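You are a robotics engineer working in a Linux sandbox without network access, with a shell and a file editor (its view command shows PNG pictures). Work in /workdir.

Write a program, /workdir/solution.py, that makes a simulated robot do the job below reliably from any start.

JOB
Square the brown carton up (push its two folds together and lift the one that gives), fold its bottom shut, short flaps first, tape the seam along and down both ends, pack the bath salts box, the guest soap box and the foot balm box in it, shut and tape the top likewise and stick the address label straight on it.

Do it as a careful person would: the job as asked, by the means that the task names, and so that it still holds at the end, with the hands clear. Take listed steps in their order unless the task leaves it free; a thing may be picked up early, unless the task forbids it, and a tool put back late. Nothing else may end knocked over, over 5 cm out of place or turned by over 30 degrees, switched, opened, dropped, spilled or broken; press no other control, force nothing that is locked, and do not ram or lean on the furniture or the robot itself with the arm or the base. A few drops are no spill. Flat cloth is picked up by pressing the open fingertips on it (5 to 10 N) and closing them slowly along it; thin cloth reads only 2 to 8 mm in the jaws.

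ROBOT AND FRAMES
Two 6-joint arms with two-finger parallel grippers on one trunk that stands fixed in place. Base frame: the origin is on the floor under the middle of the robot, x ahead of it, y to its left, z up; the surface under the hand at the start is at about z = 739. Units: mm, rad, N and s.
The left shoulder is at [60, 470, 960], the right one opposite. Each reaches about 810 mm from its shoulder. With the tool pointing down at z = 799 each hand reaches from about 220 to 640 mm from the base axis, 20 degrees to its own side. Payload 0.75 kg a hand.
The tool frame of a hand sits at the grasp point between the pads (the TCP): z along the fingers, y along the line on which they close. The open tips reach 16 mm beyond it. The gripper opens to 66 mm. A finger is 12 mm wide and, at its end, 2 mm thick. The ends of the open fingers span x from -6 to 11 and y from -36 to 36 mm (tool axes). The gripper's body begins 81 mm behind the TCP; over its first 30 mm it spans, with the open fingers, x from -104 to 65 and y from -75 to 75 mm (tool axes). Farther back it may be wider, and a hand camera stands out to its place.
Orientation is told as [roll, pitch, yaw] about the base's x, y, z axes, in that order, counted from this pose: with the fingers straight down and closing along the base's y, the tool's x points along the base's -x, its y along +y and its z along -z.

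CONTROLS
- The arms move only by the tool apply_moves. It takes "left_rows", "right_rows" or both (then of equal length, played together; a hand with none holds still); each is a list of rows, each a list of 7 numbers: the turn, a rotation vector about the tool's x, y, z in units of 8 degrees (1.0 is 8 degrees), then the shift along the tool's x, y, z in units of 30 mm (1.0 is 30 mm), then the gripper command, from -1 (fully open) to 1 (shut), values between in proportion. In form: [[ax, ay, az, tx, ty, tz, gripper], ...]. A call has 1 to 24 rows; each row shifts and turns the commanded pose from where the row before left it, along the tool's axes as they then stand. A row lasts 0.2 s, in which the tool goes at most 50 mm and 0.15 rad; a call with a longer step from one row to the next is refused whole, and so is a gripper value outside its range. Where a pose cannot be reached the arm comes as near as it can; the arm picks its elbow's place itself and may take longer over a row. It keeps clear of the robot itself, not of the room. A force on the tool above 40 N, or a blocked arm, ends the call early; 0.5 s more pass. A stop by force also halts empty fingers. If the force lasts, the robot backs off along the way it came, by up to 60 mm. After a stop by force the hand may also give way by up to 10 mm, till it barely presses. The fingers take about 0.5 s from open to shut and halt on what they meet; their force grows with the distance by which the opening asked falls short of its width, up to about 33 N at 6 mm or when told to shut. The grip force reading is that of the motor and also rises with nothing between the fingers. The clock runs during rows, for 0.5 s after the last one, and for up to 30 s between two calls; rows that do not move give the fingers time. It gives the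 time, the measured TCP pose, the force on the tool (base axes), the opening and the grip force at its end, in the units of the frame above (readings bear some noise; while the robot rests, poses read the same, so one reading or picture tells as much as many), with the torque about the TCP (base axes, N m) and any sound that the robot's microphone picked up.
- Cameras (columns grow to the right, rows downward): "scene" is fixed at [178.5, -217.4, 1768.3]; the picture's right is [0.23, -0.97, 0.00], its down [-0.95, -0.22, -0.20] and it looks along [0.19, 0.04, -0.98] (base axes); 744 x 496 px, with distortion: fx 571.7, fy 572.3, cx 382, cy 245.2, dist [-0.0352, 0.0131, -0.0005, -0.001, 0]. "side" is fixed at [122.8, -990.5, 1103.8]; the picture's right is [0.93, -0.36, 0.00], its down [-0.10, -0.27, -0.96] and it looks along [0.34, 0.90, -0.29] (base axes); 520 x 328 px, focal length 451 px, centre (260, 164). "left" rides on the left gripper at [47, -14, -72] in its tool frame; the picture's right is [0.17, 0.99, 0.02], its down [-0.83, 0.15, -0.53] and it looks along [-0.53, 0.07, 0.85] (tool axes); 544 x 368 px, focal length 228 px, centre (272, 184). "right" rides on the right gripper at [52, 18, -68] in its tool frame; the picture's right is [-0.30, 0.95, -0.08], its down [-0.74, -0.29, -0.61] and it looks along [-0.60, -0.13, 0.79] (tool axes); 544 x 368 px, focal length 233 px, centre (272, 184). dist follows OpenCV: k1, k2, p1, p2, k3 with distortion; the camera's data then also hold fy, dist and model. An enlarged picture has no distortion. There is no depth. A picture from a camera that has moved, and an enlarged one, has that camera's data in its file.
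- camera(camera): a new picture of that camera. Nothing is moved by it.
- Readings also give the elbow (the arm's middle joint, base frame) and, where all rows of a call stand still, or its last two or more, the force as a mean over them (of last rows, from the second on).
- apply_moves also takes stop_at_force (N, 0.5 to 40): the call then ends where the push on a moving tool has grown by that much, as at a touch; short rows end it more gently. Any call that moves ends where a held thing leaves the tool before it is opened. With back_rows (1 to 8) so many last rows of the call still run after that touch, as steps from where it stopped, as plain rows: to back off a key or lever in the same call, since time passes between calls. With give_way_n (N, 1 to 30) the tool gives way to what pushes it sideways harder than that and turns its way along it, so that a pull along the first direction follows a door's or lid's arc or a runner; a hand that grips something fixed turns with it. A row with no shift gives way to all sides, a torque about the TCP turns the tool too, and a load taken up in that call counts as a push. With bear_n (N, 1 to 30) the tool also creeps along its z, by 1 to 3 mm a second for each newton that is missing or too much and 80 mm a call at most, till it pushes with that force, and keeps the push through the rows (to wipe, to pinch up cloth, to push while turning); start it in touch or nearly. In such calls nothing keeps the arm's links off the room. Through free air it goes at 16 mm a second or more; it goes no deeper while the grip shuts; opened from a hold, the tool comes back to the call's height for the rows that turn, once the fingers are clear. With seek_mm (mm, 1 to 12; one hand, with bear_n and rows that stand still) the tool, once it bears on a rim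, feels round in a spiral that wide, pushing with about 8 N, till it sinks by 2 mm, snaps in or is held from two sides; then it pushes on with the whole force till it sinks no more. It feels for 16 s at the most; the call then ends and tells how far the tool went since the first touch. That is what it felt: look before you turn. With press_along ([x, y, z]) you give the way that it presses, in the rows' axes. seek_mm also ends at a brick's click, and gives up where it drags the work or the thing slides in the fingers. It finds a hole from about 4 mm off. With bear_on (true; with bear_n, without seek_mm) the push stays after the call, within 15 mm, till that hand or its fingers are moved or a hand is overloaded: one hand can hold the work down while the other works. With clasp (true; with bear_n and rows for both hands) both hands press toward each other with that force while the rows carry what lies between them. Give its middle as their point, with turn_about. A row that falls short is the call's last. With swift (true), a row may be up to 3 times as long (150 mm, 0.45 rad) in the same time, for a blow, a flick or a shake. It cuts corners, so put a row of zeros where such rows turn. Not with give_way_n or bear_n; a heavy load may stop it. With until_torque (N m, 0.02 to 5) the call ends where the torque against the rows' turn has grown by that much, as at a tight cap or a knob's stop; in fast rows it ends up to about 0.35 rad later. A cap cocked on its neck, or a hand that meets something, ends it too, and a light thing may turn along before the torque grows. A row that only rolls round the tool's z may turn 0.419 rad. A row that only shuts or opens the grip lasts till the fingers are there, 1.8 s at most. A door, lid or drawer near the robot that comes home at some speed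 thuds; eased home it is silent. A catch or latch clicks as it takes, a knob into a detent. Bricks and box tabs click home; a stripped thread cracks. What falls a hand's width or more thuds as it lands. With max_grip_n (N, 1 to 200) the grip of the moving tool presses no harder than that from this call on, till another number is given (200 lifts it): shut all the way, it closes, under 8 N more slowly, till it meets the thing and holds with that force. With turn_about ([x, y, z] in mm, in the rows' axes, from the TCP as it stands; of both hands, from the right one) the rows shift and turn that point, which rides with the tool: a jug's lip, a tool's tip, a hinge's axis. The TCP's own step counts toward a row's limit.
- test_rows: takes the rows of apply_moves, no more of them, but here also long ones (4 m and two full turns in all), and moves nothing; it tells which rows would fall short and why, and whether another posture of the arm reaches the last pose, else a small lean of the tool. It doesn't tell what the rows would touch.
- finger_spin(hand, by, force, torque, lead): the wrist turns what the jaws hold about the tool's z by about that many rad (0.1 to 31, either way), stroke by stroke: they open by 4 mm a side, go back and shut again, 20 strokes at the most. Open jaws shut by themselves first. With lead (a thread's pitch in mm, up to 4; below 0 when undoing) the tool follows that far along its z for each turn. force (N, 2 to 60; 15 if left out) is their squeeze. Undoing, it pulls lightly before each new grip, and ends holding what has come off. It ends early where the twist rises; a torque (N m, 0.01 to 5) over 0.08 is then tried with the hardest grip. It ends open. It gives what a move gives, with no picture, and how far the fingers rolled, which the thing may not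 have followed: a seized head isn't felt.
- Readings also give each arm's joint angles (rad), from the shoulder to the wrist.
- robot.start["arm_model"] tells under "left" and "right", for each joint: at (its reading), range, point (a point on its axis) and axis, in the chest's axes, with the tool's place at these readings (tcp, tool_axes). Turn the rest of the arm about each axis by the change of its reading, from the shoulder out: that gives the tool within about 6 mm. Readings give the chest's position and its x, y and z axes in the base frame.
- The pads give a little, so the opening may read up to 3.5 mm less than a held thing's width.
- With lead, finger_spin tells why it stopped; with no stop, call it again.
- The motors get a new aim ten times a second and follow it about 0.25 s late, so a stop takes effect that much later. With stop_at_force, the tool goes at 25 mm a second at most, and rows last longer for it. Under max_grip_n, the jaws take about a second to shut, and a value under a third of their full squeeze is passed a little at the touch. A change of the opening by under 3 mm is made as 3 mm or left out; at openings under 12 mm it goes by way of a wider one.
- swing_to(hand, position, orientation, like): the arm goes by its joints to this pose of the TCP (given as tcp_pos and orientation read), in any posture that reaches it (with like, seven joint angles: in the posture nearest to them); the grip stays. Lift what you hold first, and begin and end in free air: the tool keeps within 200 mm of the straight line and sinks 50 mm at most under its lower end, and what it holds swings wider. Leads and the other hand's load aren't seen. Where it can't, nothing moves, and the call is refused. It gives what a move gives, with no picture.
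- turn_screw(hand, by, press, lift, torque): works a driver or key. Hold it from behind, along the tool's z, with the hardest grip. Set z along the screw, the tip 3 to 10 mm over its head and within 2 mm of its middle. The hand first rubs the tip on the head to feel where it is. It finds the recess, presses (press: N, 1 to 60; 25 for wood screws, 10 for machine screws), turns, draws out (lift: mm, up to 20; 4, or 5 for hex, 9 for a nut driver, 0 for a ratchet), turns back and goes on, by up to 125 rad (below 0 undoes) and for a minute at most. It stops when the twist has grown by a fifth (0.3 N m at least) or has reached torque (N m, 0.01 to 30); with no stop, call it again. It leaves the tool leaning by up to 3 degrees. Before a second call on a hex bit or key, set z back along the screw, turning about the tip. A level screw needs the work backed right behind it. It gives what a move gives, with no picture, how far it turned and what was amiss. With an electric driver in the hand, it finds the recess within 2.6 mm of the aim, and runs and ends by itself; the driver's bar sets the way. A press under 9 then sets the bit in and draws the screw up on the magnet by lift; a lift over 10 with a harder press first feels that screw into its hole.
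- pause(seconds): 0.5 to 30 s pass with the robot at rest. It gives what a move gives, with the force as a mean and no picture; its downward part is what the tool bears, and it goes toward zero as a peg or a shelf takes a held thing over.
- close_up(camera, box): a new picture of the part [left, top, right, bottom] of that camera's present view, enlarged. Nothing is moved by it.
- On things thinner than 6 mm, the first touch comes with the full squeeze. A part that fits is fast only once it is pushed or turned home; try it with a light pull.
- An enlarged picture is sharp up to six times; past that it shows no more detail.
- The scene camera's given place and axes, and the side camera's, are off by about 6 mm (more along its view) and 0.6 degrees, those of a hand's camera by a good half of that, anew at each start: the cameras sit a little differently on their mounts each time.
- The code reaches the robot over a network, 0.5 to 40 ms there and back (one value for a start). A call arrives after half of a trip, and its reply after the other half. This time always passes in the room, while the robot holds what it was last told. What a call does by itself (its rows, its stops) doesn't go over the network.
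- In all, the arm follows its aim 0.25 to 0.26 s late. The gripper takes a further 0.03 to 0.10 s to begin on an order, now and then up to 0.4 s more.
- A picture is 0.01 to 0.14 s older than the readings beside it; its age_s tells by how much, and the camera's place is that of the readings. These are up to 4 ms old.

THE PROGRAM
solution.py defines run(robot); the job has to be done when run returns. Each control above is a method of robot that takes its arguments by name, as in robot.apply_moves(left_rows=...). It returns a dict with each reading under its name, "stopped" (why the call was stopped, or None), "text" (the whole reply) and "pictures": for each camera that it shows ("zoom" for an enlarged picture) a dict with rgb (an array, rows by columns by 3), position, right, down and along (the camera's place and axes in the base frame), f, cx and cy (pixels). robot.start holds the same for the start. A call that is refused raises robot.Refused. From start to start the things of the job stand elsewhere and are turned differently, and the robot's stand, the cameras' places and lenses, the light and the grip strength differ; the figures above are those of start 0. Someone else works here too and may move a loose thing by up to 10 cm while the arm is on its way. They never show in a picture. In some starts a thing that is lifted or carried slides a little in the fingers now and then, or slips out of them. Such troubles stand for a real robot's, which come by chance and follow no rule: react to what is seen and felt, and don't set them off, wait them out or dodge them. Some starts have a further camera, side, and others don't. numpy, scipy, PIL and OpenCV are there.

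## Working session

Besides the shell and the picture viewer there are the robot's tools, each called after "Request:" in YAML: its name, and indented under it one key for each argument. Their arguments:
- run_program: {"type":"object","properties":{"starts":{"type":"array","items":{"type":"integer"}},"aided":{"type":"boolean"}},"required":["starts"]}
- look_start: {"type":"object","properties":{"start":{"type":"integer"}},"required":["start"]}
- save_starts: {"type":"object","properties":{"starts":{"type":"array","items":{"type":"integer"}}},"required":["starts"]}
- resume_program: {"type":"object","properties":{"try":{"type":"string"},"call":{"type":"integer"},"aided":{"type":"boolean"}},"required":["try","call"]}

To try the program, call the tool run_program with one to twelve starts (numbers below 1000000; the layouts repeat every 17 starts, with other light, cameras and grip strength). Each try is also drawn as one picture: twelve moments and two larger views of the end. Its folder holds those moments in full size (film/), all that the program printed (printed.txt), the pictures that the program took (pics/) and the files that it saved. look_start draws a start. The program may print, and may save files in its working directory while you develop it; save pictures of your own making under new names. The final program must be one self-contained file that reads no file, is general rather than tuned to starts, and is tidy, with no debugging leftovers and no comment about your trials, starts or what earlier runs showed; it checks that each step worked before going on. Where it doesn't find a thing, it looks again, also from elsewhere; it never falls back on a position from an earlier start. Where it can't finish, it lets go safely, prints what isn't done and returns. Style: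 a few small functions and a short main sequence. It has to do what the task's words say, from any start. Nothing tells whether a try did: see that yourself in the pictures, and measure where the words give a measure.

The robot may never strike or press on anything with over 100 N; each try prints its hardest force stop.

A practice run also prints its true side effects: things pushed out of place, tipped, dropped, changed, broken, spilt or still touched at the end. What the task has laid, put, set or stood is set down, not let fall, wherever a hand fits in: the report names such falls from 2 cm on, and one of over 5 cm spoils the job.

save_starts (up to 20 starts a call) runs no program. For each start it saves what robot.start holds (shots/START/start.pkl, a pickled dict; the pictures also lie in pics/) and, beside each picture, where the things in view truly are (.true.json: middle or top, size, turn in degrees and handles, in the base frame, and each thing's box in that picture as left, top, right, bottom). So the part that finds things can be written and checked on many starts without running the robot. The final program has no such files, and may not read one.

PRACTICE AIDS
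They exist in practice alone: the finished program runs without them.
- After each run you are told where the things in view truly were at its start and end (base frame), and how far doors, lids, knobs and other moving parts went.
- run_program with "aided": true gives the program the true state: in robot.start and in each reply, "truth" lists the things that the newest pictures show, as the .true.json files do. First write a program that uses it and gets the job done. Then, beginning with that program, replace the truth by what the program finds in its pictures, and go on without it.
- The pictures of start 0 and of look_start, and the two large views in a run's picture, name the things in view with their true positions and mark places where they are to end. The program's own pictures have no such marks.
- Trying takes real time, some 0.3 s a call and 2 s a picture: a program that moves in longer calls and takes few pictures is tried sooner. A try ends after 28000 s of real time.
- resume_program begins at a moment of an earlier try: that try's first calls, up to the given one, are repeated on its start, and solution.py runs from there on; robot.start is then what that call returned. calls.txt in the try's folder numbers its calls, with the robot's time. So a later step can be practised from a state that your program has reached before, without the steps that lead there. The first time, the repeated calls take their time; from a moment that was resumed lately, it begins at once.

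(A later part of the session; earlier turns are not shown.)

```bash
cd /workdir && cat src/c1_sight.py src/c2_carton.py src/c3_find.py
```

```text
# ---------------------------------------------------------------- pictures

TABLE = 738


class View:
    """A picture with its pinhole camera, its colours balanced on the green of the table."""

    def __init__(self, picture, gain=None):
        rgb, self.f = picture["rgb"], picture["f"]
        self.centre = np.array([picture["cx"], picture["cy"]]) - 0.5
        axes = np.column_stack([picture[k] for k in ("right", "down", "along")])
        self.pose = np.array(picture["position"], float), Rotation.from_matrix(axes).as_matrix()
        if "dist" in picture:
            K = np.array([[self.f, 0, self.centre[0]], [0, self.f, self.centre[1]], [0, 0, 1]])
            rgb = cv2.undistort(rgb, K * [1, picture["fy"] / self.f, 1], np.array(picture["dist"]), None, K)
        rgb = cv2.GaussianBlur(rgb.astype(np.float32), (0, 0), 0.8) / 255
        self.gain = self.balance(rgb) if gain is None else gain
        self.rgb = (rgb * self.gain).astype(np.float32)
        self.hue, self.vivid, self.bright = cv2.split(cv2.cvtColor(self.rgb, cv2.COLOR_RGB2HSV))

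    def pixels(self, points, pose=None):
        eye, axes = pose or self.pose
        d = (points - eye) @ axes
        return self.centre + self.f * d[..., :2] / np.maximum(d[..., 2:], 1)

    def points(self, pixels, height):
        """Where the rays through pixels meet a level plane."""
        d = (np.asarray(pixels) - self.centre) / self.f @ self.pose[1].T[:2] + self.pose[1][:, 2]
        return self.pose[0] + d * (height - self.pose[0][2]) / d[..., 2:]

    def mask(self, colour):
        hue, spread, least, most, bright = colour
        return ((np.abs(wrap(self.hue - hue)) <= spread) & (self.vivid >= least) & (self.vivid <= most)
                & (self.bright > bright))

    def balance(self, rgb):
        """The gains that give the table, the greenest large area before the robot, its usual colour."""
        ground = self.points(np.indices(rgb.shape[1::-1]).T, TABLE)
        rgb = rgb[(np.abs(ground[..., :2] - [480, -70]) < [160, 500]).all(-1)]
        rgb = rgb[rgb[:, 1] > 0.45 * np.percentile(rgb[:, 1], 85)]
        redness = rgb[:, 0] / rgb[:, 1]
        return np.array([0.41, 0.5, 0.46]) / np.median(rgb[np.abs(redness - np.percentile(redness, 12)) < 0.07], axis=0)


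def sample(image, pixels):
    uv = np.asarray(pixels, np.float32)
    values = cv2.remap(np.asarray(image, np.float32), uv.reshape(len(uv), -1, 2), None, cv2.INTER_LINEAR)
    return values.reshape(uv.shape[:-1] + image.shape[2:])


def depths(blocks, eye, points):
    """How far beyond each point its ray from the eye first meets a block."""
    if not blocks:
        return np.full(len(points), np.inf)
    c, R, h = (np.array(v) for v in zip(*blocks))
    start, way = np.einsum("bi,bij->bj", eye - c, R), np.einsum("pi,bij->pbj", points - eye, R) + 1e-9
    near, far = ((s * np.sign(way) * h - start) / way for s in (-1, 1))
    t = np.where((near.max(-1) < far.min(-1)) & (near.max(-1) > 0), near.max(-1), np.inf).min(-1)
    return (t - 1) * np.linalg.norm(points - eye, axis=1)


def rims(blocks, eye, step):
    """Points along the blocks' outlines: the block's number, then place, tangent and outward way in its axes."""
    rows = []
    for b, (c, R, h) in enumerate(blocks):
        e = R.T @ (eye - c)
        for i, j, k in (0, 1, 2), (1, 2, 0), (2, 0, 1):
            n = int(2 * h[i] / step)
            for sj, sk in (1, 1), (1, -1), (-1, 1), (-1, -1):
                if (sj * e[j] > h[j]) != (sk * e[k] > h[k]):
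                    along, out = np.eye(3)[i], sj * np.eye(3)[j] + sk * np.eye(3)[k]
                    rows += [np.r_[b, h * (out + along * ((2 * m + 1) / n - 1)), along, out] for m in range(n)]
    return np.array(rows)


def placed(blocks, number, local):
    c, R = (np.array(v)[number] for v in list(zip(*blocks))[:2])
    return c + np.einsum("pij,pj->pi", R, local)


def edges(view, pose, blocks, inside, reach, inner, step):
    """Seek a thing's edges across its expected outline, up to reach mm off it."""
    rim, eye = rims(blocks, pose[0], step), pose[0]
    number, local = rim[:, 0].astype(int), rim[:, 1:4]
    points = placed(blocks, number, local)
    out = np.cross(placed(blocks, number, local + rim[:, 4:7]) - points, points - eye)
    out *= (np.sign((out * (placed(blocks, number, local + rim[:, 7:]) - points)).sum(1)) / np.linalg.norm(out, axis=1))[:, None]
    behind = np.minimum(*(depths(blocks, eye, points + d * out) for d in (2, 7)))
    at = view.pixels(points, pose)
    keep = ((behind > (12 if inner else 1e6)) & (depths(view.hiding, eye, points) > 0)
            & (at > 3).all(1) & (at < np.array(view.hue.shape[::-1]) - 4).all(1) & ((points - eye) @ pose[1][:, 2] > 30))
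    if keep.sum() < 3:
        return None
    at, across, free = at[keep], view.pixels((points + out)[keep], pose) - at[keep], np.isinf(behind[keep])
    scale = np.linalg.norm(across, axis=1)
    across /= scale[:, None]
    half = int(reach * np.median(scale)) + 7
    line = at[:, None] + np.arange(-half, half + 1)[:, None] * across[:, None]
    tone = sum(np.log(sample(view.rgb, line + d * across[:, None, ::-1] * [1, -1]) + 0.05) for d in (-1.5, 0, 1.5)) / 3
    own, lit = sample(inside, line), sample(view.bright, line) > 0.02
    change = np.linalg.norm(np.exp(tone[:, 2:]) - np.exp(tone[:, :-2]), axis=2)
    before, here, after = change[:, 2:-4], change[:, 3:-3], change[:, 4:-2]
    good = ((here > before) & (here >= after) & (here > 0.015) & (own[:, :-8] + own[:, 1:-7] > 0.9) & lit[:, 8:]
            & ((own[:, 8:] + own[:, 7:-1] < 1.1) | ~free[:, None]))
    offset = np.arange(4 - half, half - 3) + 0.5 * (before - after) / np.minimum(before - 2 * here + after, -1e-9)
    best = np.argsort(-here * good, axis=1)[:, :3]
    found = np.take_along_axis(np.where(good, offset, 1e3), best, axis=1) + (at * across).sum(1)[:, None]
    return number[keep], local[keep], across / scale[:, None], found / scale[:, None]


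def misses(view, pose, blocks, match):
    """How many mm each point of an outline lies off the nearest edge that was seen for it."""
    number, local, across, found = match
    off = (view.pixels(placed(blocks, number, local), pose) * across).sum(1)[:, None] - found
    return np.take_along_axis(off, np.abs(off).argmin(1)[:, None], axis=1)[:, 0]


def softened(miss, scale):
    """A miss that counts ever less, the less likely it is to be the right edge."""
    return miss / np.hypot(miss, scale)


def fit(scenery, guess, doubt, reaches, inner=False, step=6, also=lambda x: []):
    """Adjust a model's numbers till its outline lies on the edges seen.

    scenery(numbers) lists (view, camera pose, blocks, mask of the thing's colour). Gives the numbers
    and, for each view, the share of the outline that was found."""
    x = guess = np.array(guess, float)
    for reach in reaches:
        matches = [edges(*sight, reach, inner, step) for sight in scenery(x)]

        def errors(y):
            return [np.zeros(0) if m is None else misses(*sight[:3], m) for sight, m in zip(scenery(y), matches)]

        def costs(y):
            return np.r_[softened(np.concatenate(errors(y)), reach / 2), (y - guess) / doubt, also(y)]

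        x = optimize.least_squares(costs, x, x_scale=doubt, ftol=1e-5, max_nfev=30).x
    return x, np.array([(np.abs(e) < 2).sum() / max(len(e), 20) for e in errors(x)])


class Eyes:
    """Takes pictures and knows how far the cameras sit off their given places."""

    def __init__(self, arms):
        self.arms, self.whole = arms, None
        self.gain, self.mount = {}, {camera: np.zeros(6) for camera in HANDS + ("scene",)}

    def look(self, camera="scene", points=None):
        """A picture; from the scene camera, the part of it that holds the points."""
        arms = self.arms
        if points is None:
            picture = arms.call("camera", camera=camera)["pictures"][camera]
        else:
            at, size = self.whole.pixels(points), np.array(self.whole.hue.shape[::-1])
            low = np.clip(at.min(0), 0, size - 60)
            box = np.r_[low, np.clip(at.max(0), low + 60, size)]
            picture = arms.call("close_up", camera=camera, box=[int(v) for v in box])["pictures"]["zoom"]
        view = View(picture, self.gain.get(camera))
        view.camera, view.given, self.gain[camera] = camera, view.pose, view.gain
        if camera in HANDS:
            view.joints, view.tool = arms.joints(camera) - arms.offsets[camera], arms.reading(camera)
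        view.hiding = [b for h in HANDS for b in hand_blocks(h, arms.pose(h), arms.width(h))[:8 if h == camera else None]]
        view.pose = corrected(view, self.mount[camera], arms.offsets.get(camera))
        if camera == "scene" and points is None:
            self.whole = view
        return view

    def around(self, point, radius):
        return self.look("scene", point + radius * np.array([heading(a) for a in range(0, 360, 30)]))


def corrected(view, mount, offsets):
    eye, axes = view.given
    pose = eye + axes @ mount[:3], axes @ turn(mount[3:], 1)
    return nudged(view.camera, pose, view.joints, offsets) if view.camera in HANDS else pose


# ---------------------------------------------------------------- the carton

LONG, WIDE, CARD, FLAP = 220, 150, 3.6, 76.5
HALF_HEIGHT = 50.6, 46.7
BROWN = 38, 28, 0.16, 0.62, 0.12


class Carton(collections.namedtuple("Carton", "middle axes corner flaps", defaults=[90, (0,) * 8])):
    """The axes run along the front wall, to the back and toward the first four flaps.
    Walls and flaps go in the order front, right, back, left."""

    @property
    def yaw(self):
        return bearing(self.axes[:, 0])

    def at(self, *place):
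        return self.middle + self.axes @ place

    def blocks(self):
        blocks, side = [], about_z(self.corner) @ X
        for i, (along, at) in enumerate(((X, -side * WIDE), (side, X * LONG), (-X, side * WIDE), (-side, -X * LONG))):
            R = self.axes @ np.array([[along[0], -along[1], 0], [along[1], along[0], 0], Z])
            c = self.at(*at / 2) - R[:, 1] * CARD / 2
            half, height = (LONG, WIDE)[i % 2] / 2, HALF_HEIGHT[i % 2]
            blocks.append((c, R, np.array([half, CARD / 2, height])))
            for end, angle in (1, self.flaps[i]), (-1, self.flaps[i + 4]):
                F = R @ np.array([X, [0, cos(angle), end * sin(angle)], [0, -end * sin(angle), cos(angle)]])
                blocks.append((c + end * (height * R[:, 2] + FLAP / 2 * F[:, 2]), F,
                               np.array([half - CARD, CARD / 2, FLAP / 2])))
        return blocks


def lying(x, y, table, yaw, corner=2):
    """The carton on its front wall, whose middle is at x, y."""
    ex = heading(yaw)
    middle = np.array([x, y, table + CARD]) + WIDE / 2 * (cos(corner) * ex + sin(corner) * Z)
    return Carton(middle, np.column_stack([ex, Z, np.cross(ex, Z)]), corner)


# ---------------------------------------------------------------- finding the things

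def patches(view, mask, height, smooth=3):
    """The patches of a mask as rectangles on a level plane, the largest first: middle, length, width, yaw, fill."""
    mask = cv2.morphologyEx(mask.astype(np.uint8), cv2.MORPH_OPEN, np.ones((smooth, smooth)))
    found = []
    for contour in cv2.findContours(mask, cv2.RETR_EXTERNAL, cv2.CHAIN_APPROX_SIMPLE)[0]:
        ground = view.points(contour[:, 0], height)[:, :2].astype(np.float32)
        middle, (a, b), yaw = cv2.minAreaRect(ground)
        if a * b > 150 and 150 < middle[0] < 1000 and abs(middle[1]) < 900:
            found.append((np.r_[middle, height], max(a, b), min(a, b), yaw + 90 * (b > a), cv2.contourArea(ground) / (a * b)))
    return sorted(found, key=lambda p: -p[1] * p[2] * p[4])


def flat_mask(view):
    return view.mask(BROWN[:4] + (0.33,))


def find_flat(view, table):
    """x, y and yaw of the flat carton's lower long wall."""
    for middle, length, width, yaw, fill in patches(view, flat_mask(view), table + 8, 5):
        if abs(length - 370) < 30 and abs(width - 252) < 30 and fill > 0.6:
            def slot(a):
                return sample(view.bright, view.pixels(middle + np.mgrid[-42:-29, -110:111:44, :1].T[0, [0, 5]] @ about_z(a).T)).min(1).sum()
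            yaw = wrap(min(yaw, yaw + 180, key=slot))
            x, seen = fit(lambda x: [(view, view.pose, lying(*x[:2], table, x[2]).blocks(), flat_mask(view))],
                          np.r_[(middle - 75 * heading(yaw))[:2], yaw], [20, 20, 5], (12, 6))
            return x


BOXES = {"guest soap": ((66, 26, 0.25, 1, 0.25), (80, 52, 30)),
         "bath salts": ((268, 35, 0.22, 1, 0.1), (110, 52, 40)),
         "foot balm": ((181, 22, 0.32, 1, 0.2), (75, 40, 36))}
RED, AMBER, WHITE, GREEN = (0, 17, 0.5, 1, 0.12), (35, 16, 0.6, 1, 0.12), (0, 180, 0, 0.2, 0), (150, 35, 0.09, 0.36, 0.2)


def filled(view, mask, gap_mm):
    """A mask with the gaps up to some width and the holes in it closed."""
    size = int(gap_mm * view.f / (view.pose[0][2] - TABLE)) | 1
    return ndimage.binary_fill_holes(cv2.morphologyEx(mask.astype(np.uint8), cv2.MORPH_CLOSE,
                                                      cv2.getStructuringElement(cv2.MORPH_ELLIPSE, (size, size))))


def pale(view):
    """Where the picture shows white paper."""
    blue = view.rgb[..., 2]
    small = cv2.resize(blue, None, fx=1 / 8, fy=1 / 8, interpolation=cv2.INTER_AREA)
    size = min(int(25 * view.f / (view.pose[0][2] - TABLE)), 41)
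    return (view.vivid < 0.3) & (blue > 1.18 * cv2.resize(ndimage.percentile_filter(small, 55, size), blue.shape[::-1]))


def find_box(view, name, floor):
    """A box as a block whose x runs along its top: by the white field in its colour or, on another face, by that alone."""
    colour, size = BOXES[name]
    rated = []
    for middle, length, width, yaw, fill in patches(view, filled(view, pale(view), 6), floor + size[2], 5):
        if 0.74 < length / size[0] < 1.16 and 0.6 < width / size[1] < 1.2 and fill > 0.75:
            near = view.pixels(middle + np.mgrid[-1:1:41j, -1:1:41j, :1].T[0] * [length / 2 + 12, width / 2 + 12, 0] @ about_z(yaw).T)
            votes = {other: sample(view.mask(BOXES[other][0]), near).mean() for other in BOXES}
            rated.append((2 * votes[name] - sum(votes.values()), middle, yaw, size))
    for middle, length, width, yaw, fill in patches(view, filled(view, view.mask(colour) & (view.vivid > 0.4), 6), floor + 30, 5):
        for sides in np.array(size)[[[0, 1, 2], [0, 2, 1]]]:
            slant = np.abs(about_z(yaw).T @ unit(view.pose[0] - middle)) * sides[2]
            off = norm([length, width] - sides[:2] - slant[:2])
            rated.append((0.03 - off / 700 - (fill < 0.75), middle, yaw, sides))
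    vote, middle, yaw, sides = max(rated, key=lambda r: r[0], default=(0,) * 4)
    return (np.r_[middle[:2], floor + sides[2] / 2], about_z(yaw), np.array(sides) / 2) if vote > 0.01 else None


def refind_box(view, name, box, floor):
    """A box that stands about where it stood, with its true size; a part of its outline will do."""
    near, mask = np.zeros((2, *view.hue.shape), np.uint8)
    cv2.fillConvexPoly(near, cv2.convexHull(view.pixels(corners([(*box[:2], box[2] + [16, 16, 2])])).astype(np.int32)), 1)
    coloured = cv2.findNonZero(cv2.morphologyEx(near * view.mask(BOXES[name][0]), cv2.MORPH_OPEN, np.ones((3, 3))))
    if coloured is None:
        return None
    cv2.fillConvexPoly(mask, cv2.convexHull(coloured), 1)

    def model(x):
        return np.r_[x[:2], floor + x[3] * box[2][2]], about_z(x[2]), x[3] * box[2]

    x, seen = fit(lambda x: [(view, view.pose, [model(x)], mask)], [*box[0][:2], bearing(box[1][:, 0]), 1], [8, 8, 8, 0.03], (14, 6, 3), step=3)
    refind_box.dbg = x, seen, model(x), mask  # DEV
    return model(x) if seen[0] > 0.55 else None


def disc(pose, middle, radius, low, high, count):
    return [block(pose[0] + pose[1] @ middle, pose[1] @ about_z(180 * i / count),
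                  *(np.array([radius, radius * np.tan(np.pi / 2 / count), 0]) * s + z * Z for s, z in ((-1, low), (1, high))))
            for i in range(count)]


ROLL, ROLLER = np.array([38, 9, 0]), np.array([142, -51, 0])


def gun_blocks(pose):
    return ([block(*pose, [-153, -29, -14], [-26, -6, 14]), block(*pose, [80, -63, -29], [154, -5, 29])]
            + disc(pose, ROLL, 53, -29, 29, 4))


def find_gun(view, table):
    """The pose of the tape gun as it lies on its side: x runs from the handle to the roller."""
    mask = view.mask(RED)
    hubs = [p for p in patches(view, mask, table + 53) if abs(p[1] - 74) < 14 and abs(p[2] - 74) < 20]
    handles = [p for p in patches(view, mask, table + 29) if 70 < p[1] < 160 and 18 < p[2] < 55]
    for hub, handle in itertools.product(hubs, handles):
        def pose(x):
            return np.r_[x[:2], table + 29], about_z(x[2])

        yaw = handle[3] + 180 * (heading(handle[3]) @ (hub[0] - handle[0]) < 0)
        x, seen = fit(lambda x: [(view, view.pose, gun_blocks(pose(x))[:1] + disc(pose(x), ROLL, 37, 23, 25, 9), mask)],
                      [*(hub[0] - about_z(yaw) @ ROLL)[:2], yaw], [20, 20, 10], (12, 5), step=4)
        if seen[0] > 0.45:
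            return pose(x)


def label_block(pose):
    return block(*pose, [-57, -38, -0.2], [57, 38, 0.2])


def find_label(view, height):
    """The pose of the address label at a height: x runs along it, away from the robot."""
    mask = filled(view, pale(view), 5)
    for middle, length, width, yaw, fill in patches(view, mask, height, 5):
        if abs(length - 114) < 14 and abs(width - 76) < 12 and fill > 0.8:
            x, seen = fit(lambda x: [(view, view.pose, [label_block((np.r_[x[:2], height], about_z(x[2])))], mask)],
                          [*middle[:2], yaw], [10, 10, 5], (6, 3), step=3)
            return np.r_[x[:2], height], about_z(wrap(x[2], 180))


def find_leaflet(view, table):
    """The standing leaflet as blocks: its foot is the nearest long line with table before it and white behind."""
    green, white, rated = view.mask(GREEN), view.mask(WHITE[:4] + (0.5,)) & ~view.mask(GREEN), []
    for yaw in range(-36, 37, 3):
        grid = np.mgrid[480:900:4, -900:500:10, table:table + 1].T[0] @ about_z(yaw).T
        before, behind = (sample(m, view.pixels(grid + d * heading(yaw))) for m, d in ((green, -8), (white, 8)))
        score = ndimage.uniform_filter1d(before * behind, 42, axis=0, mode="constant") - np.arange(grid.shape[1]) / 400
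        rated.append((score.max(), grid.reshape(-1, 3)[score.argmax()], about_z(yaw)))
    score, *foot = max(rated, key=lambda r: r[0])
    return [block(*foot, [d, -215, 0], [193 - d, 215, 2.76 * (d + 32)]) for d in (0, 32, 64) if score > 0.2]


def find_table(view, table):
    """The table's front and left edges, each as its inward direction and its distance: lines with green behind them only."""
    green = view.mask(GREEN)
    bare = ~green & (view.bright > 0.03) & (view.vivid < 0.36)

    def edge(yaw, grid):
        before, behind, beyond = (sample(mask, view.pixels((grid.T[0] + [d, 0, table]) @ about_z(yaw).T))
                                  for mask, d in ((bare, -6), (green, 6), (green, -20)))
        score = (before * behind - beyond).mean(0)
        return score.max(), yaw, grid[0, score.argmax(), 0, 0]

    front = max(edge(yaw, np.mgrid[120:420:3, -560:400:8, :1]) for yaw in range(-24, 25))
    return [(heading(yaw), distance) for _, yaw, distance in (front, edge(front[1] - 90, np.mgrid[-700:-200:3, 250:750:8, :1]))]
```

```bash
cd /workdir && cat src/d_calibrate.py src/e_cell.py src/f_boxes.py src/k_pack.py src/m_main.py
```

```text
# ---------------------------------------------------------------- calibration

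PARK = {"left": tips_at([300, 640, 1020], DOWN), "right": tips_at([290, -740, 1020], DOWN)}


def viewpoints(hand, camera, target, q, count=8):
    """Postures, as unlike as possible, in which a hand's camera looks at a point; each near the one before."""
    options = []
    for toward, tilt, roll, distance in itertools.product(range(0, 360, 45), (10, 45, 75), range(0, 360, 45), (280, 400, 540)):
        R = leaning(heading(toward), tilt, roll)
        gaze = R @ camera[1] @ unit([0, -0.25, 1])
        pose = target - distance * gaze - R @ camera[0], R
        if gaze[2] < -0.55 and pose[0][2] < 1150:
            option, room = best_posture(hand, [pose])
            span = corners(hand_blocks(hand, pose)[:12]) if room > 12 and abs(option[3]) < 100 else None
            if span is not None and span[:, 2].min() > 880 and 130 < span[:, 0].min() and span[:, 0].max() < 570:
                options.append(option)
    chosen = [q]
    for _ in range(count):
        chosen.append(max(options, key=lambda o: min(norm((o - c) * [3, 3, 3, 1, 1, 0.7]) for c in chosen)))
    for i in range(1, count):
        chosen[i:] = sorted(chosen[i:], key=lambda o: norm(o - chosen[i - 1]))
    return chosen[1:]


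def fingertip_gauge(views):
    """Makes a function that tells by how many pixels a camera's mount would misplace the open fingertips."""
    view, gauges = views[0], []
    dark = ndimage.binary_opening(np.max([v.bright for v in views], axis=0) < 0.45, iterations=1)
    labels = ndimage.label(dark[:230])[0]
    for side in 1, -1:
        tip, root, other = (view.tool[0] + np.array(p) * [1, side, 1] @ view.tool[1].T
                            for p in ([[-3, 33.5, 16], [9.4, 33.5, 16]], [0, 38, 0], [0, -38, 0]))
        near = np.argwhere(labels)[:, ::-1]
        finger = np.argwhere(labels == labels[tuple(near[np.argmin(((near - view.pixels(root)) ** 2).sum(1))][::-1])])
        ways = np.array([heading(bearing(view.pixels(other) - view.pixels(root)) + side * a)[:2] for a in (0, 30, 55)])
        gauges.append((tip, ways, (finger[:, ::-1] @ ways.T).max(0) + 0.7))
    return lambda mount: np.concatenate([(view.pixels(tip, corrected(view, mount, 0)) @ ways.T).max(0) - seen
                                         for tip, ways, seen in gauges])


def calibrate(arms, eyes, views, flat):
    """Find the joints' offsets, the cameras' places and the table's height from views of the flat carton."""
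    masks = [flat_mask(view) for view in views]
    parts = {"scene": slice(4, 10), "left": slice(10, 22), "right": slice(22, 34)}

    def scenery(x):
        blocks = lying(*x[:4]).blocks()
        return [(v, corrected(v, *np.split(x[parts[v.camera]], [6])), blocks, m) for v, m in zip(views, masks)]

    gauges = {h: fingertip_gauge([v for v in views if v.camera == h]) for h in HANDS}

    def fingertips(x):
        return 15 * softened(np.concatenate([gauges[h](x[parts[h]][:6]) for h in HANDS]), 15)

    hand = [3, 3, 4, 0.35, 0.35, 0.35, 1, 1, 1, 2, 2, 4]
    x, seen = fit(scenery, np.r_[flat[:2], TABLE, flat[2], np.zeros(30)], [30, 30, 10, 3, 5, 5, 10, 0.6, 0.6, 0.6] + 2 * hand,
                  (70, 35, 15, 6, 3), step=14, also=fingertips)
    if np.median(seen) < 0.6:
        raise Failed("the cameras do not agree on where the carton lies")
    for camera, part in parts.items():
        eyes.mount[camera] = x[part][:6]
    for hand in HANDS:
        arms.offsets[hand] = x[parts[hand]][6:]
    return x[[0, 1, 3]], x[2]


# ---------------------------------------------------------------- the robot at its table

def best(options, margins, enough, what):
    """The first option whose margins (mm or degrees) are all enough, else the one with the widest."""
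    widest, choice = -np.inf, None
    for option in options:
        least = np.inf
        for margin in margins(option):
            least = min(least, margin)
            if least <= widest:
                break
        if least > widest:
            widest, choice = least, option
        if widest >= enough:
            break
    if widest < -5:
        raise Failed(f"there is no room to {what}")
    return choice


class Cell(Arms):
    """The arms, their eyes and what has been seen."""

    def __init__(self, robot):
        super().__init__(robot)
        self.eyes, self.table, self.edges = Eyes(self), TABLE, None
        self.flat = self.carton = self.gun = self.gun_home = self.gun_hold = self.label = self.workplace = None
        self.solids = {"trunk": TRUNK}

    def obstacles(self, *but):
        return [b for name, blocks in self.solids.items() if name not in but for b in blocks]

    def on_table(self, point):
        return min(inward @ point - distance for inward, distance in self.edges)

    def margins(self, hand, path, obstacles, width=66):
        """The room that a hand has on a path: in its joints, to the obstacles and over the table."""
        yield best_posture(hand, path)[1] + 5
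        for pose in path:
            blocks = hand_blocks(hand, pose, width)
            yield min(gap(blocks, obstacles), min(c[2] - np.abs(R[2]) @ h for c, R, h in blocks[8:]) - self.table + 5)

    def park(self, *hands):
        if goals := {h: PARK[h] for h in hands or HANDS if norm(self.aim[h][0] - PARK[h][0]) > 1}:
            self.reach(**goals)

    def seek(self, what, finder, near, radius):
        """Look for a thing; failing that, again with the arms out of the way, then with the hands' cameras."""
        found = finder(self.eyes.around(near, radius))
        if found is None:
            self.park()
            found = finder(self.eyes.look())
        for hand, y in ("left", 400), ("left", 150), ("right", -200), ("right", -520):
            if found is None:
                self.reach(**{hand: tips_at([330, y, 1040], DOWN)})
                found = finder(self.eyes.look(hand))
                self.park(hand)
        if found is None:
            raise Failed(f"the {what} is not to be seen")
        return found

    def see_box(self, name):
        self.solids[name] = [self.seek(name + " box", lambda v: find_box(v, name, self.table), self.solids[name][0][0], 200)]
        return self.solids[name][0]

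    def see_gun(self, near, radius):
        self.gun = self.seek("tape gun", lambda v: find_gun(v, self.table), near, radius)
        self.solids["gun"] = gun_blocks(self.gun)

    def see_label(self, near, radius):
        self.label = self.seek("address label", lambda v: find_label(v, self.table + 75), near, radius)
        self.solids["feeder"] = [block(*self.label, [-33, -60, -75], [85, 60, 0]), label_block(self.label)]


def survey(cell):
    """Calibrate arms and cameras on the flat carton, then find everything else."""
    cameras = {h: (R.T @ (eye - p), R.T @ axes) for h in HANDS
               for (p, R), (eye, axes) in [(cell.pose(h), View(cell.robot.start["pictures"][h], 1).pose)]}
    cell.park()
    whole = cell.eyes.look()
    flat = cell.seek("flat carton", lambda v: find_flat(v, TABLE), np.array([450, -230, TABLE]), 380)
    middle = lying(*flat[:2], TABLE, flat[2]).middle
    views = [cell.eyes.around(middle, 250)]
    for hand in HANDS:
        for q in viewpoints(hand, cameras[hand], middle, cell.joints(hand)):
            cell.reach(**{hand: forward(hand, q)}, height=980)
            views.append(cell.eyes.look(hand))
        cell.park(hand)
    cell.flat, cell.table = calibrate(cell, cell.eyes, views, flat)
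    whole.pose = corrected(whole, cell.eyes.mount["scene"], None)
    cell.edges, cell.solids["leaflet"] = find_table(whole, cell.table), find_leaflet(whole, cell.table)
    cell.see_gun(np.array([520, -520, cell.table]), 360)
    cell.gun_home = cell.gun
    cell.see_label(np.array([560, 120, cell.table]), 300)
    for name in BOXES:
        cell.solids[name] = [cell.seek(name + " box", lambda v: find_box(v, name, cell.table), np.array([450, 130, cell.table]), 320)]


# ---------------------------------------------------------------- moving the boxes

BOX_GRIP = 8


def box_grasp(box, tilt, roll, side=0):
    """Fingers across a box, leaning along it by tilt and sideways by side."""
    middle, R, half = box
    return tips_at(middle + (half[2] - 20) * Z, turn(R[:, 0], side) @ leaning(R[:, 0], tilt, roll))


def carried(pose, old, new):
    """Where a pose gets to that rides along with a thing."""
    R = new[1] @ old[1].T
    return new[0] + R @ (pose[0] - old[0]), R @ pose[1]


def grasps(box):
    return [box_grasp(box, tilt, roll, side) for side in (0, 10, -10, 18, -18) for tilt in (0, 15, -15, 30, -30) for roll in (0, 180)]


def pick_box(cell, hand, name, plan):
    """Lift a box. plan(box) gives the hand's path, from the grasp on; the box as last seen and that path are returned."""
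    for _ in range(6):
        box = cell.see_box(name)
        grasp = plan(box)[0]
        cell.reach(**{hand: [shifted(grasp, 70 * Z), grasp], hand + "_width": 66}, height=980)
        box = refind_box(cell.eyes.look(hand), name, box, cell.table)
        if box is not None:
            path = plan(box)
            if norm(rotvec(path[0][1].T @ grasp[1])) > 20:
                cell.reach(**{hand: [shifted(path[0], 70 * Z), path[0]]}, height=900)
            cell.arrive(**{hand: shifted(path[0], 32 * Z)})
            cell.arrive(**{hand: path[0]}, speed=80)
            cell.jaws(force=BOX_GRIP, rest=5, **{hand: 0})
            cell.shift(**{hand: 110 * Z})
            if cell.width(hand) > 1.5 * box[2][1]:
                cell.solids[name] = []
                return box, path
            cell.jaws(**{hand: 66})
        cell.park(hand)
    raise Failed(f"the {name} box could not be picked up")


def lower_box(cell, hand, pose):
    """Set a held box down where the hand has this pose, and let go."""
    cell.arrive(**{hand: shifted(pose, 14 * Z)}, within=3)
    for _ in range(3):
        height = cell.pose(hand)[0][2]
        cell.shift(**{hand: -min(height - pose[0][2] + 5, 16) * Z}, speed=40)
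        if cell.pose(hand)[0][2] < pose[0][2] + 1 or height - cell.pose(hand)[0][2] < 1:
            break
    cell.jaws(**{hand: 66})


def move_box(cell, name, spots, keep_clear, also=lambda spot: ()):
    """Carry a box with the left hand to the best of some places (x, y, yaw)."""
    others, chosen = cell.obstacles(name), {}

    def plan(box):
        def place_margins(spot):
            yield min(map(cell.on_table, corners([spot])))
            yield gap([spot], others + keep_clear) - 15
            yield from also(spot)
            yield from cell.margins("left", [shifted(carried(grasp, box, spot), h * Z) for h in (110, 0)], others)

        grasp = best(grasps(box), lambda g: cell.margins("left", [shifted(g, 110 * Z), g], others), 10, f"grasp the {name} box")
        chosen["spot"] = best(((np.array([x, y, box[0][2]]), about_z(yaw), box[2]) for x, y, yaw in spots),
                              place_margins, 12, f"put the {name} box")
        return [grasp, carried(grasp, box, chosen["spot"])]

    cell.park("right")
    place = pick_box(cell, "left", name, plan)[1][1]
    cell.reach([shifted(place, 110 * Z), place], height=900)
    lower_box(cell, "left", place)
    cell.shift(90 * Z)
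    cell.solids[name] = [chosen["spot"]]


def clear_boxes(cell, needed):
    """Set aside the boxes that stand where room is needed."""
    spots = sorted(itertools.product(range(260, 600, 20), range(120, 460, 20), range(0, 360, 45)),
                   key=lambda s: np.hypot(s[0] - 380, s[1] - 250))
    for name in sorted(BOXES, key=lambda name: -cell.solids[name][0][0][1]):
        for _ in range(3):
            if gap(cell.solids[name], needed) < 15:
                move_box(cell, name, spots, needed)


# ---------------------------------------------------------------- packing

# For each box: its place along and across the carton, the height of what it comes to stand on,
# and how far ahead of its middle and how deep it is gripped. The ends stay free for the short flaps.
STOWAGE = {"bath salts": (-20, 11, 7, 22, 20), "guest soap": (41, 25, 7, 10, 12), "foot balm": (-12, 24, 44, 10, 15)}
PACKING_TILT = 25


def packing_grasp(name, box):
    middle, R, half = box
    return tips_at(middle + R @ [STOWAGE[name][3], 0, half[2] - STOWAGE[name][4]], leaning(R[:, 0], PACKING_TILT))


def turned_away(box):
    """The same box with its x pointing away from the right shoulder."""
    return box[0], box[1] @ about_z(180 * (box[1][:, 0] @ outward("right", box[0]) < 0)), box[2]


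def packing_margins(cell, name, box):
    grasp = packing_grasp(name, turned_away(box))
    yield 580 - stretch("right", shifted(grasp, 110 * Z))
    yield from cell.margins("right", [shifted(grasp, 110 * Z), grasp], cell.obstacles(name))


def stowing_path(carton, name, half):
    """The right hand's way down between the flaps with a box, leaning toward the middle."""
    along, across, floor = STOWAGE[name][:3]
    grasp, axes = packing_grasp(name, (*ORIGIN, half)), carton.axes @ about_y(-along / 5) @ about_z(90)
    return [carried(grasp, ORIGIN, (carton.at(along, y, z + half[2] - HALF_HEIGHT[0] - CARD / 2), axes))
            for y, z in ((0, 205), (across / 2, 160), (across, 115), (across, floor + 11))]


def pack_box(cell, name):
    """Put a box in with the right hand; the left one first brings it within its reach."""
    spots = [(x, y, bearing(outward("right", np.array([x, y, 0]))) + askew + end) for askew in (0, 15, -15)
             for x, y in sorted(itertools.product(range(260, 520, 20), range(-40, 180, 20)), key=lambda s: np.hypot(s[0] - 345, s[1] - 90))
             for end in (0, 180)]
    for enough in 5, 0, -5:
        if min(packing_margins(cell, name, cell.solids[name][0])) > enough:
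            break
        move_box(cell, name, spots, [], lambda spot: packing_margins(cell, name, spot))
        cell.park("left")
        cell.see_box(name)
    box, _ = pick_box(cell, "right", name, lambda box: [packing_grasp(name, turned_away(box))])
    path = stowing_path(cell.carton, name, box[2])
    cell.reach(right=path, height=990)
    cell.settle(right=path[0])
    cell.trace = lambda i: [cell.carton.axes.T @ (p - cell.carton.middle) + 52.4 * Z for p in (cell.tips("right"), np.array(cell.truth[name + " box"]["centre"]))] + [cell.truth[name + " box"].get("tilt"), cell.truth[name + " box"]["n"], cell.now["right_force"]]  # DEV
    cell.move(right=[cell.leading("right", pose) for pose in path[1:]], speed=70)
    cell.jaws(right=min(cell.width("right") + 9, 66))
    cell.move(right=path[::-1], speed=100)
    cell.park("right")


def pack(cell):
    for name in STOWAGE:
        cell.solids["carton"] = see_standing(cell).blocks()
        pack_box(cell, name)
    cell.solids["carton"] = []


# ---------------------------------------------------------------- the job

def clasp_margins(carton, obstacles):
    for angle in 0, 180:
        for hand, pose in zip(HANDS, clasp_poses(carton.at(0, 0, -PIVOT if carton.flaps[4] else PIVOT), carton.yaw, angle, 9)):
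            yield min(gap(hand_blocks(hand, pose, 0), obstacles), 3 * best_posture(hand, [pose])[1] + 3)


def find_workplace(cell, upright):
    """Where the carton has to stand, bottom up or upright, for both hands to reach all that they do at it."""
    fixed, hold = cell.obstacles(*BOXES, *["gun"] * (not upright)), gun_grasp(ORIGIN, DROOP)

    def margins(place):
        carton = standing(cell, *place, 90, (0,) * 4 + (90 * upright,) * 4)
        yield cell.on_table(carton.at(-110, -75, 0)) / 2 + 25 + 15 * upright
        yield cell.on_table(carton.at(110, -75, 0))
        yield gap(carton.blocks(), cell.obstacles(*BOXES)) - 25
        yield -138 - place[1] if upright else 595 - stretch("right", tips_at(carton.at(-25, 77, 110), DOWN))
        carton = carton._replace(middle=carton.at(0, 15, 0))  # folding the long flaps shifts it back
        yield 595 - stretch("left", steady_pose(carton))
        for step in (END + 4, 22, -44), (-END, 44, 61), (-END, 0, 58):
            pose = carried(hold, ORIGIN, gun_at(carton, *step))
            yield 566 - stretch("right", pose)
            yield gap(hand_blocks("right", pose), cell.obstacles("gun", *BOXES)) - 10
        yield from clasp_margins(carton, fixed)

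    wanted = (405, -165, -52) if upright else (395, -175, -49)
    places = sorted(itertools.product(range(365, 461, 10), range(-235, -119, 10), range(-62, -41, 2)),
                    key=lambda place: norm(np.subtract(place, wanted) * [1, 1, 4]))
    return best(places, margins, 12, "stand the carton")


def gun_rest(cell):
    """Where the gun is laid down: aside while room is needed to turn the carton, at last where it was found."""
    upright = standing(cell, *cell.carton.middle[:2], cell.carton.yaw - 3, 90, (90,) * 8)
    places = [shifted(cell.gun_home, aside * cell.edges[1][0]) for aside in (0, 40, 80, 120)]
    return places[0] if cell.carton.flaps[4] else max(places, key=lambda gun: min(30, *clasp_margins(upright, gun_blocks(gun))) // 5)


def seal(cell):
    """Fold the upper flaps shut, the short ones first, and tape the seam."""
    fold_short_flaps(cell)
    for _ in range(3):
        fold_long_flaps(cell)
        cell.park("right")
        tape_seam(cell)
        if is_taped(cell):
            return
    raise Failed("the tape does not cover the seam and both ends")


def let_go(cell):
    """Set down what the hands hold and take them out of the way."""
    with contextlib.suppress(Failed, cell.robot.Refused):
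        cell.push["left"] = 0 * Z
        if not cell.solids.get("gun", True):
            put_gun(cell)
        cell.push["right"] = 0 * Z
        for hand in HANDS:
            if cell.grip[hand] > 0.9 and cell.width(hand) > 1:
                cell.shift(**{hand: (cell.table + 10 - cell.tips(hand)[2]) * Z}, stop_at_force=12)
        cell.jaws(left=66, right=66)
        cell.park()


def run(robot):
    cell = Cell(robot)
    steps = [(survey, "finding the things"), (square_up, "squaring the carton up"), (seal, "shutting and taping the bottom"),
             (turn_over, "turning the carton over"), (pack, "packing the boxes"), (seal, "shutting and taping the top"),
             (stick_label, "sticking the label on")]
    try:
        while steps:
            steps[0][0](cell)
            cell.park()
            del steps[0]
    except (Failed, robot.Refused) as reason:
        let_go(cell)
        print(f"Stopped because {reason}. Not done: {', '.join(what for _, what in steps)}.")
```

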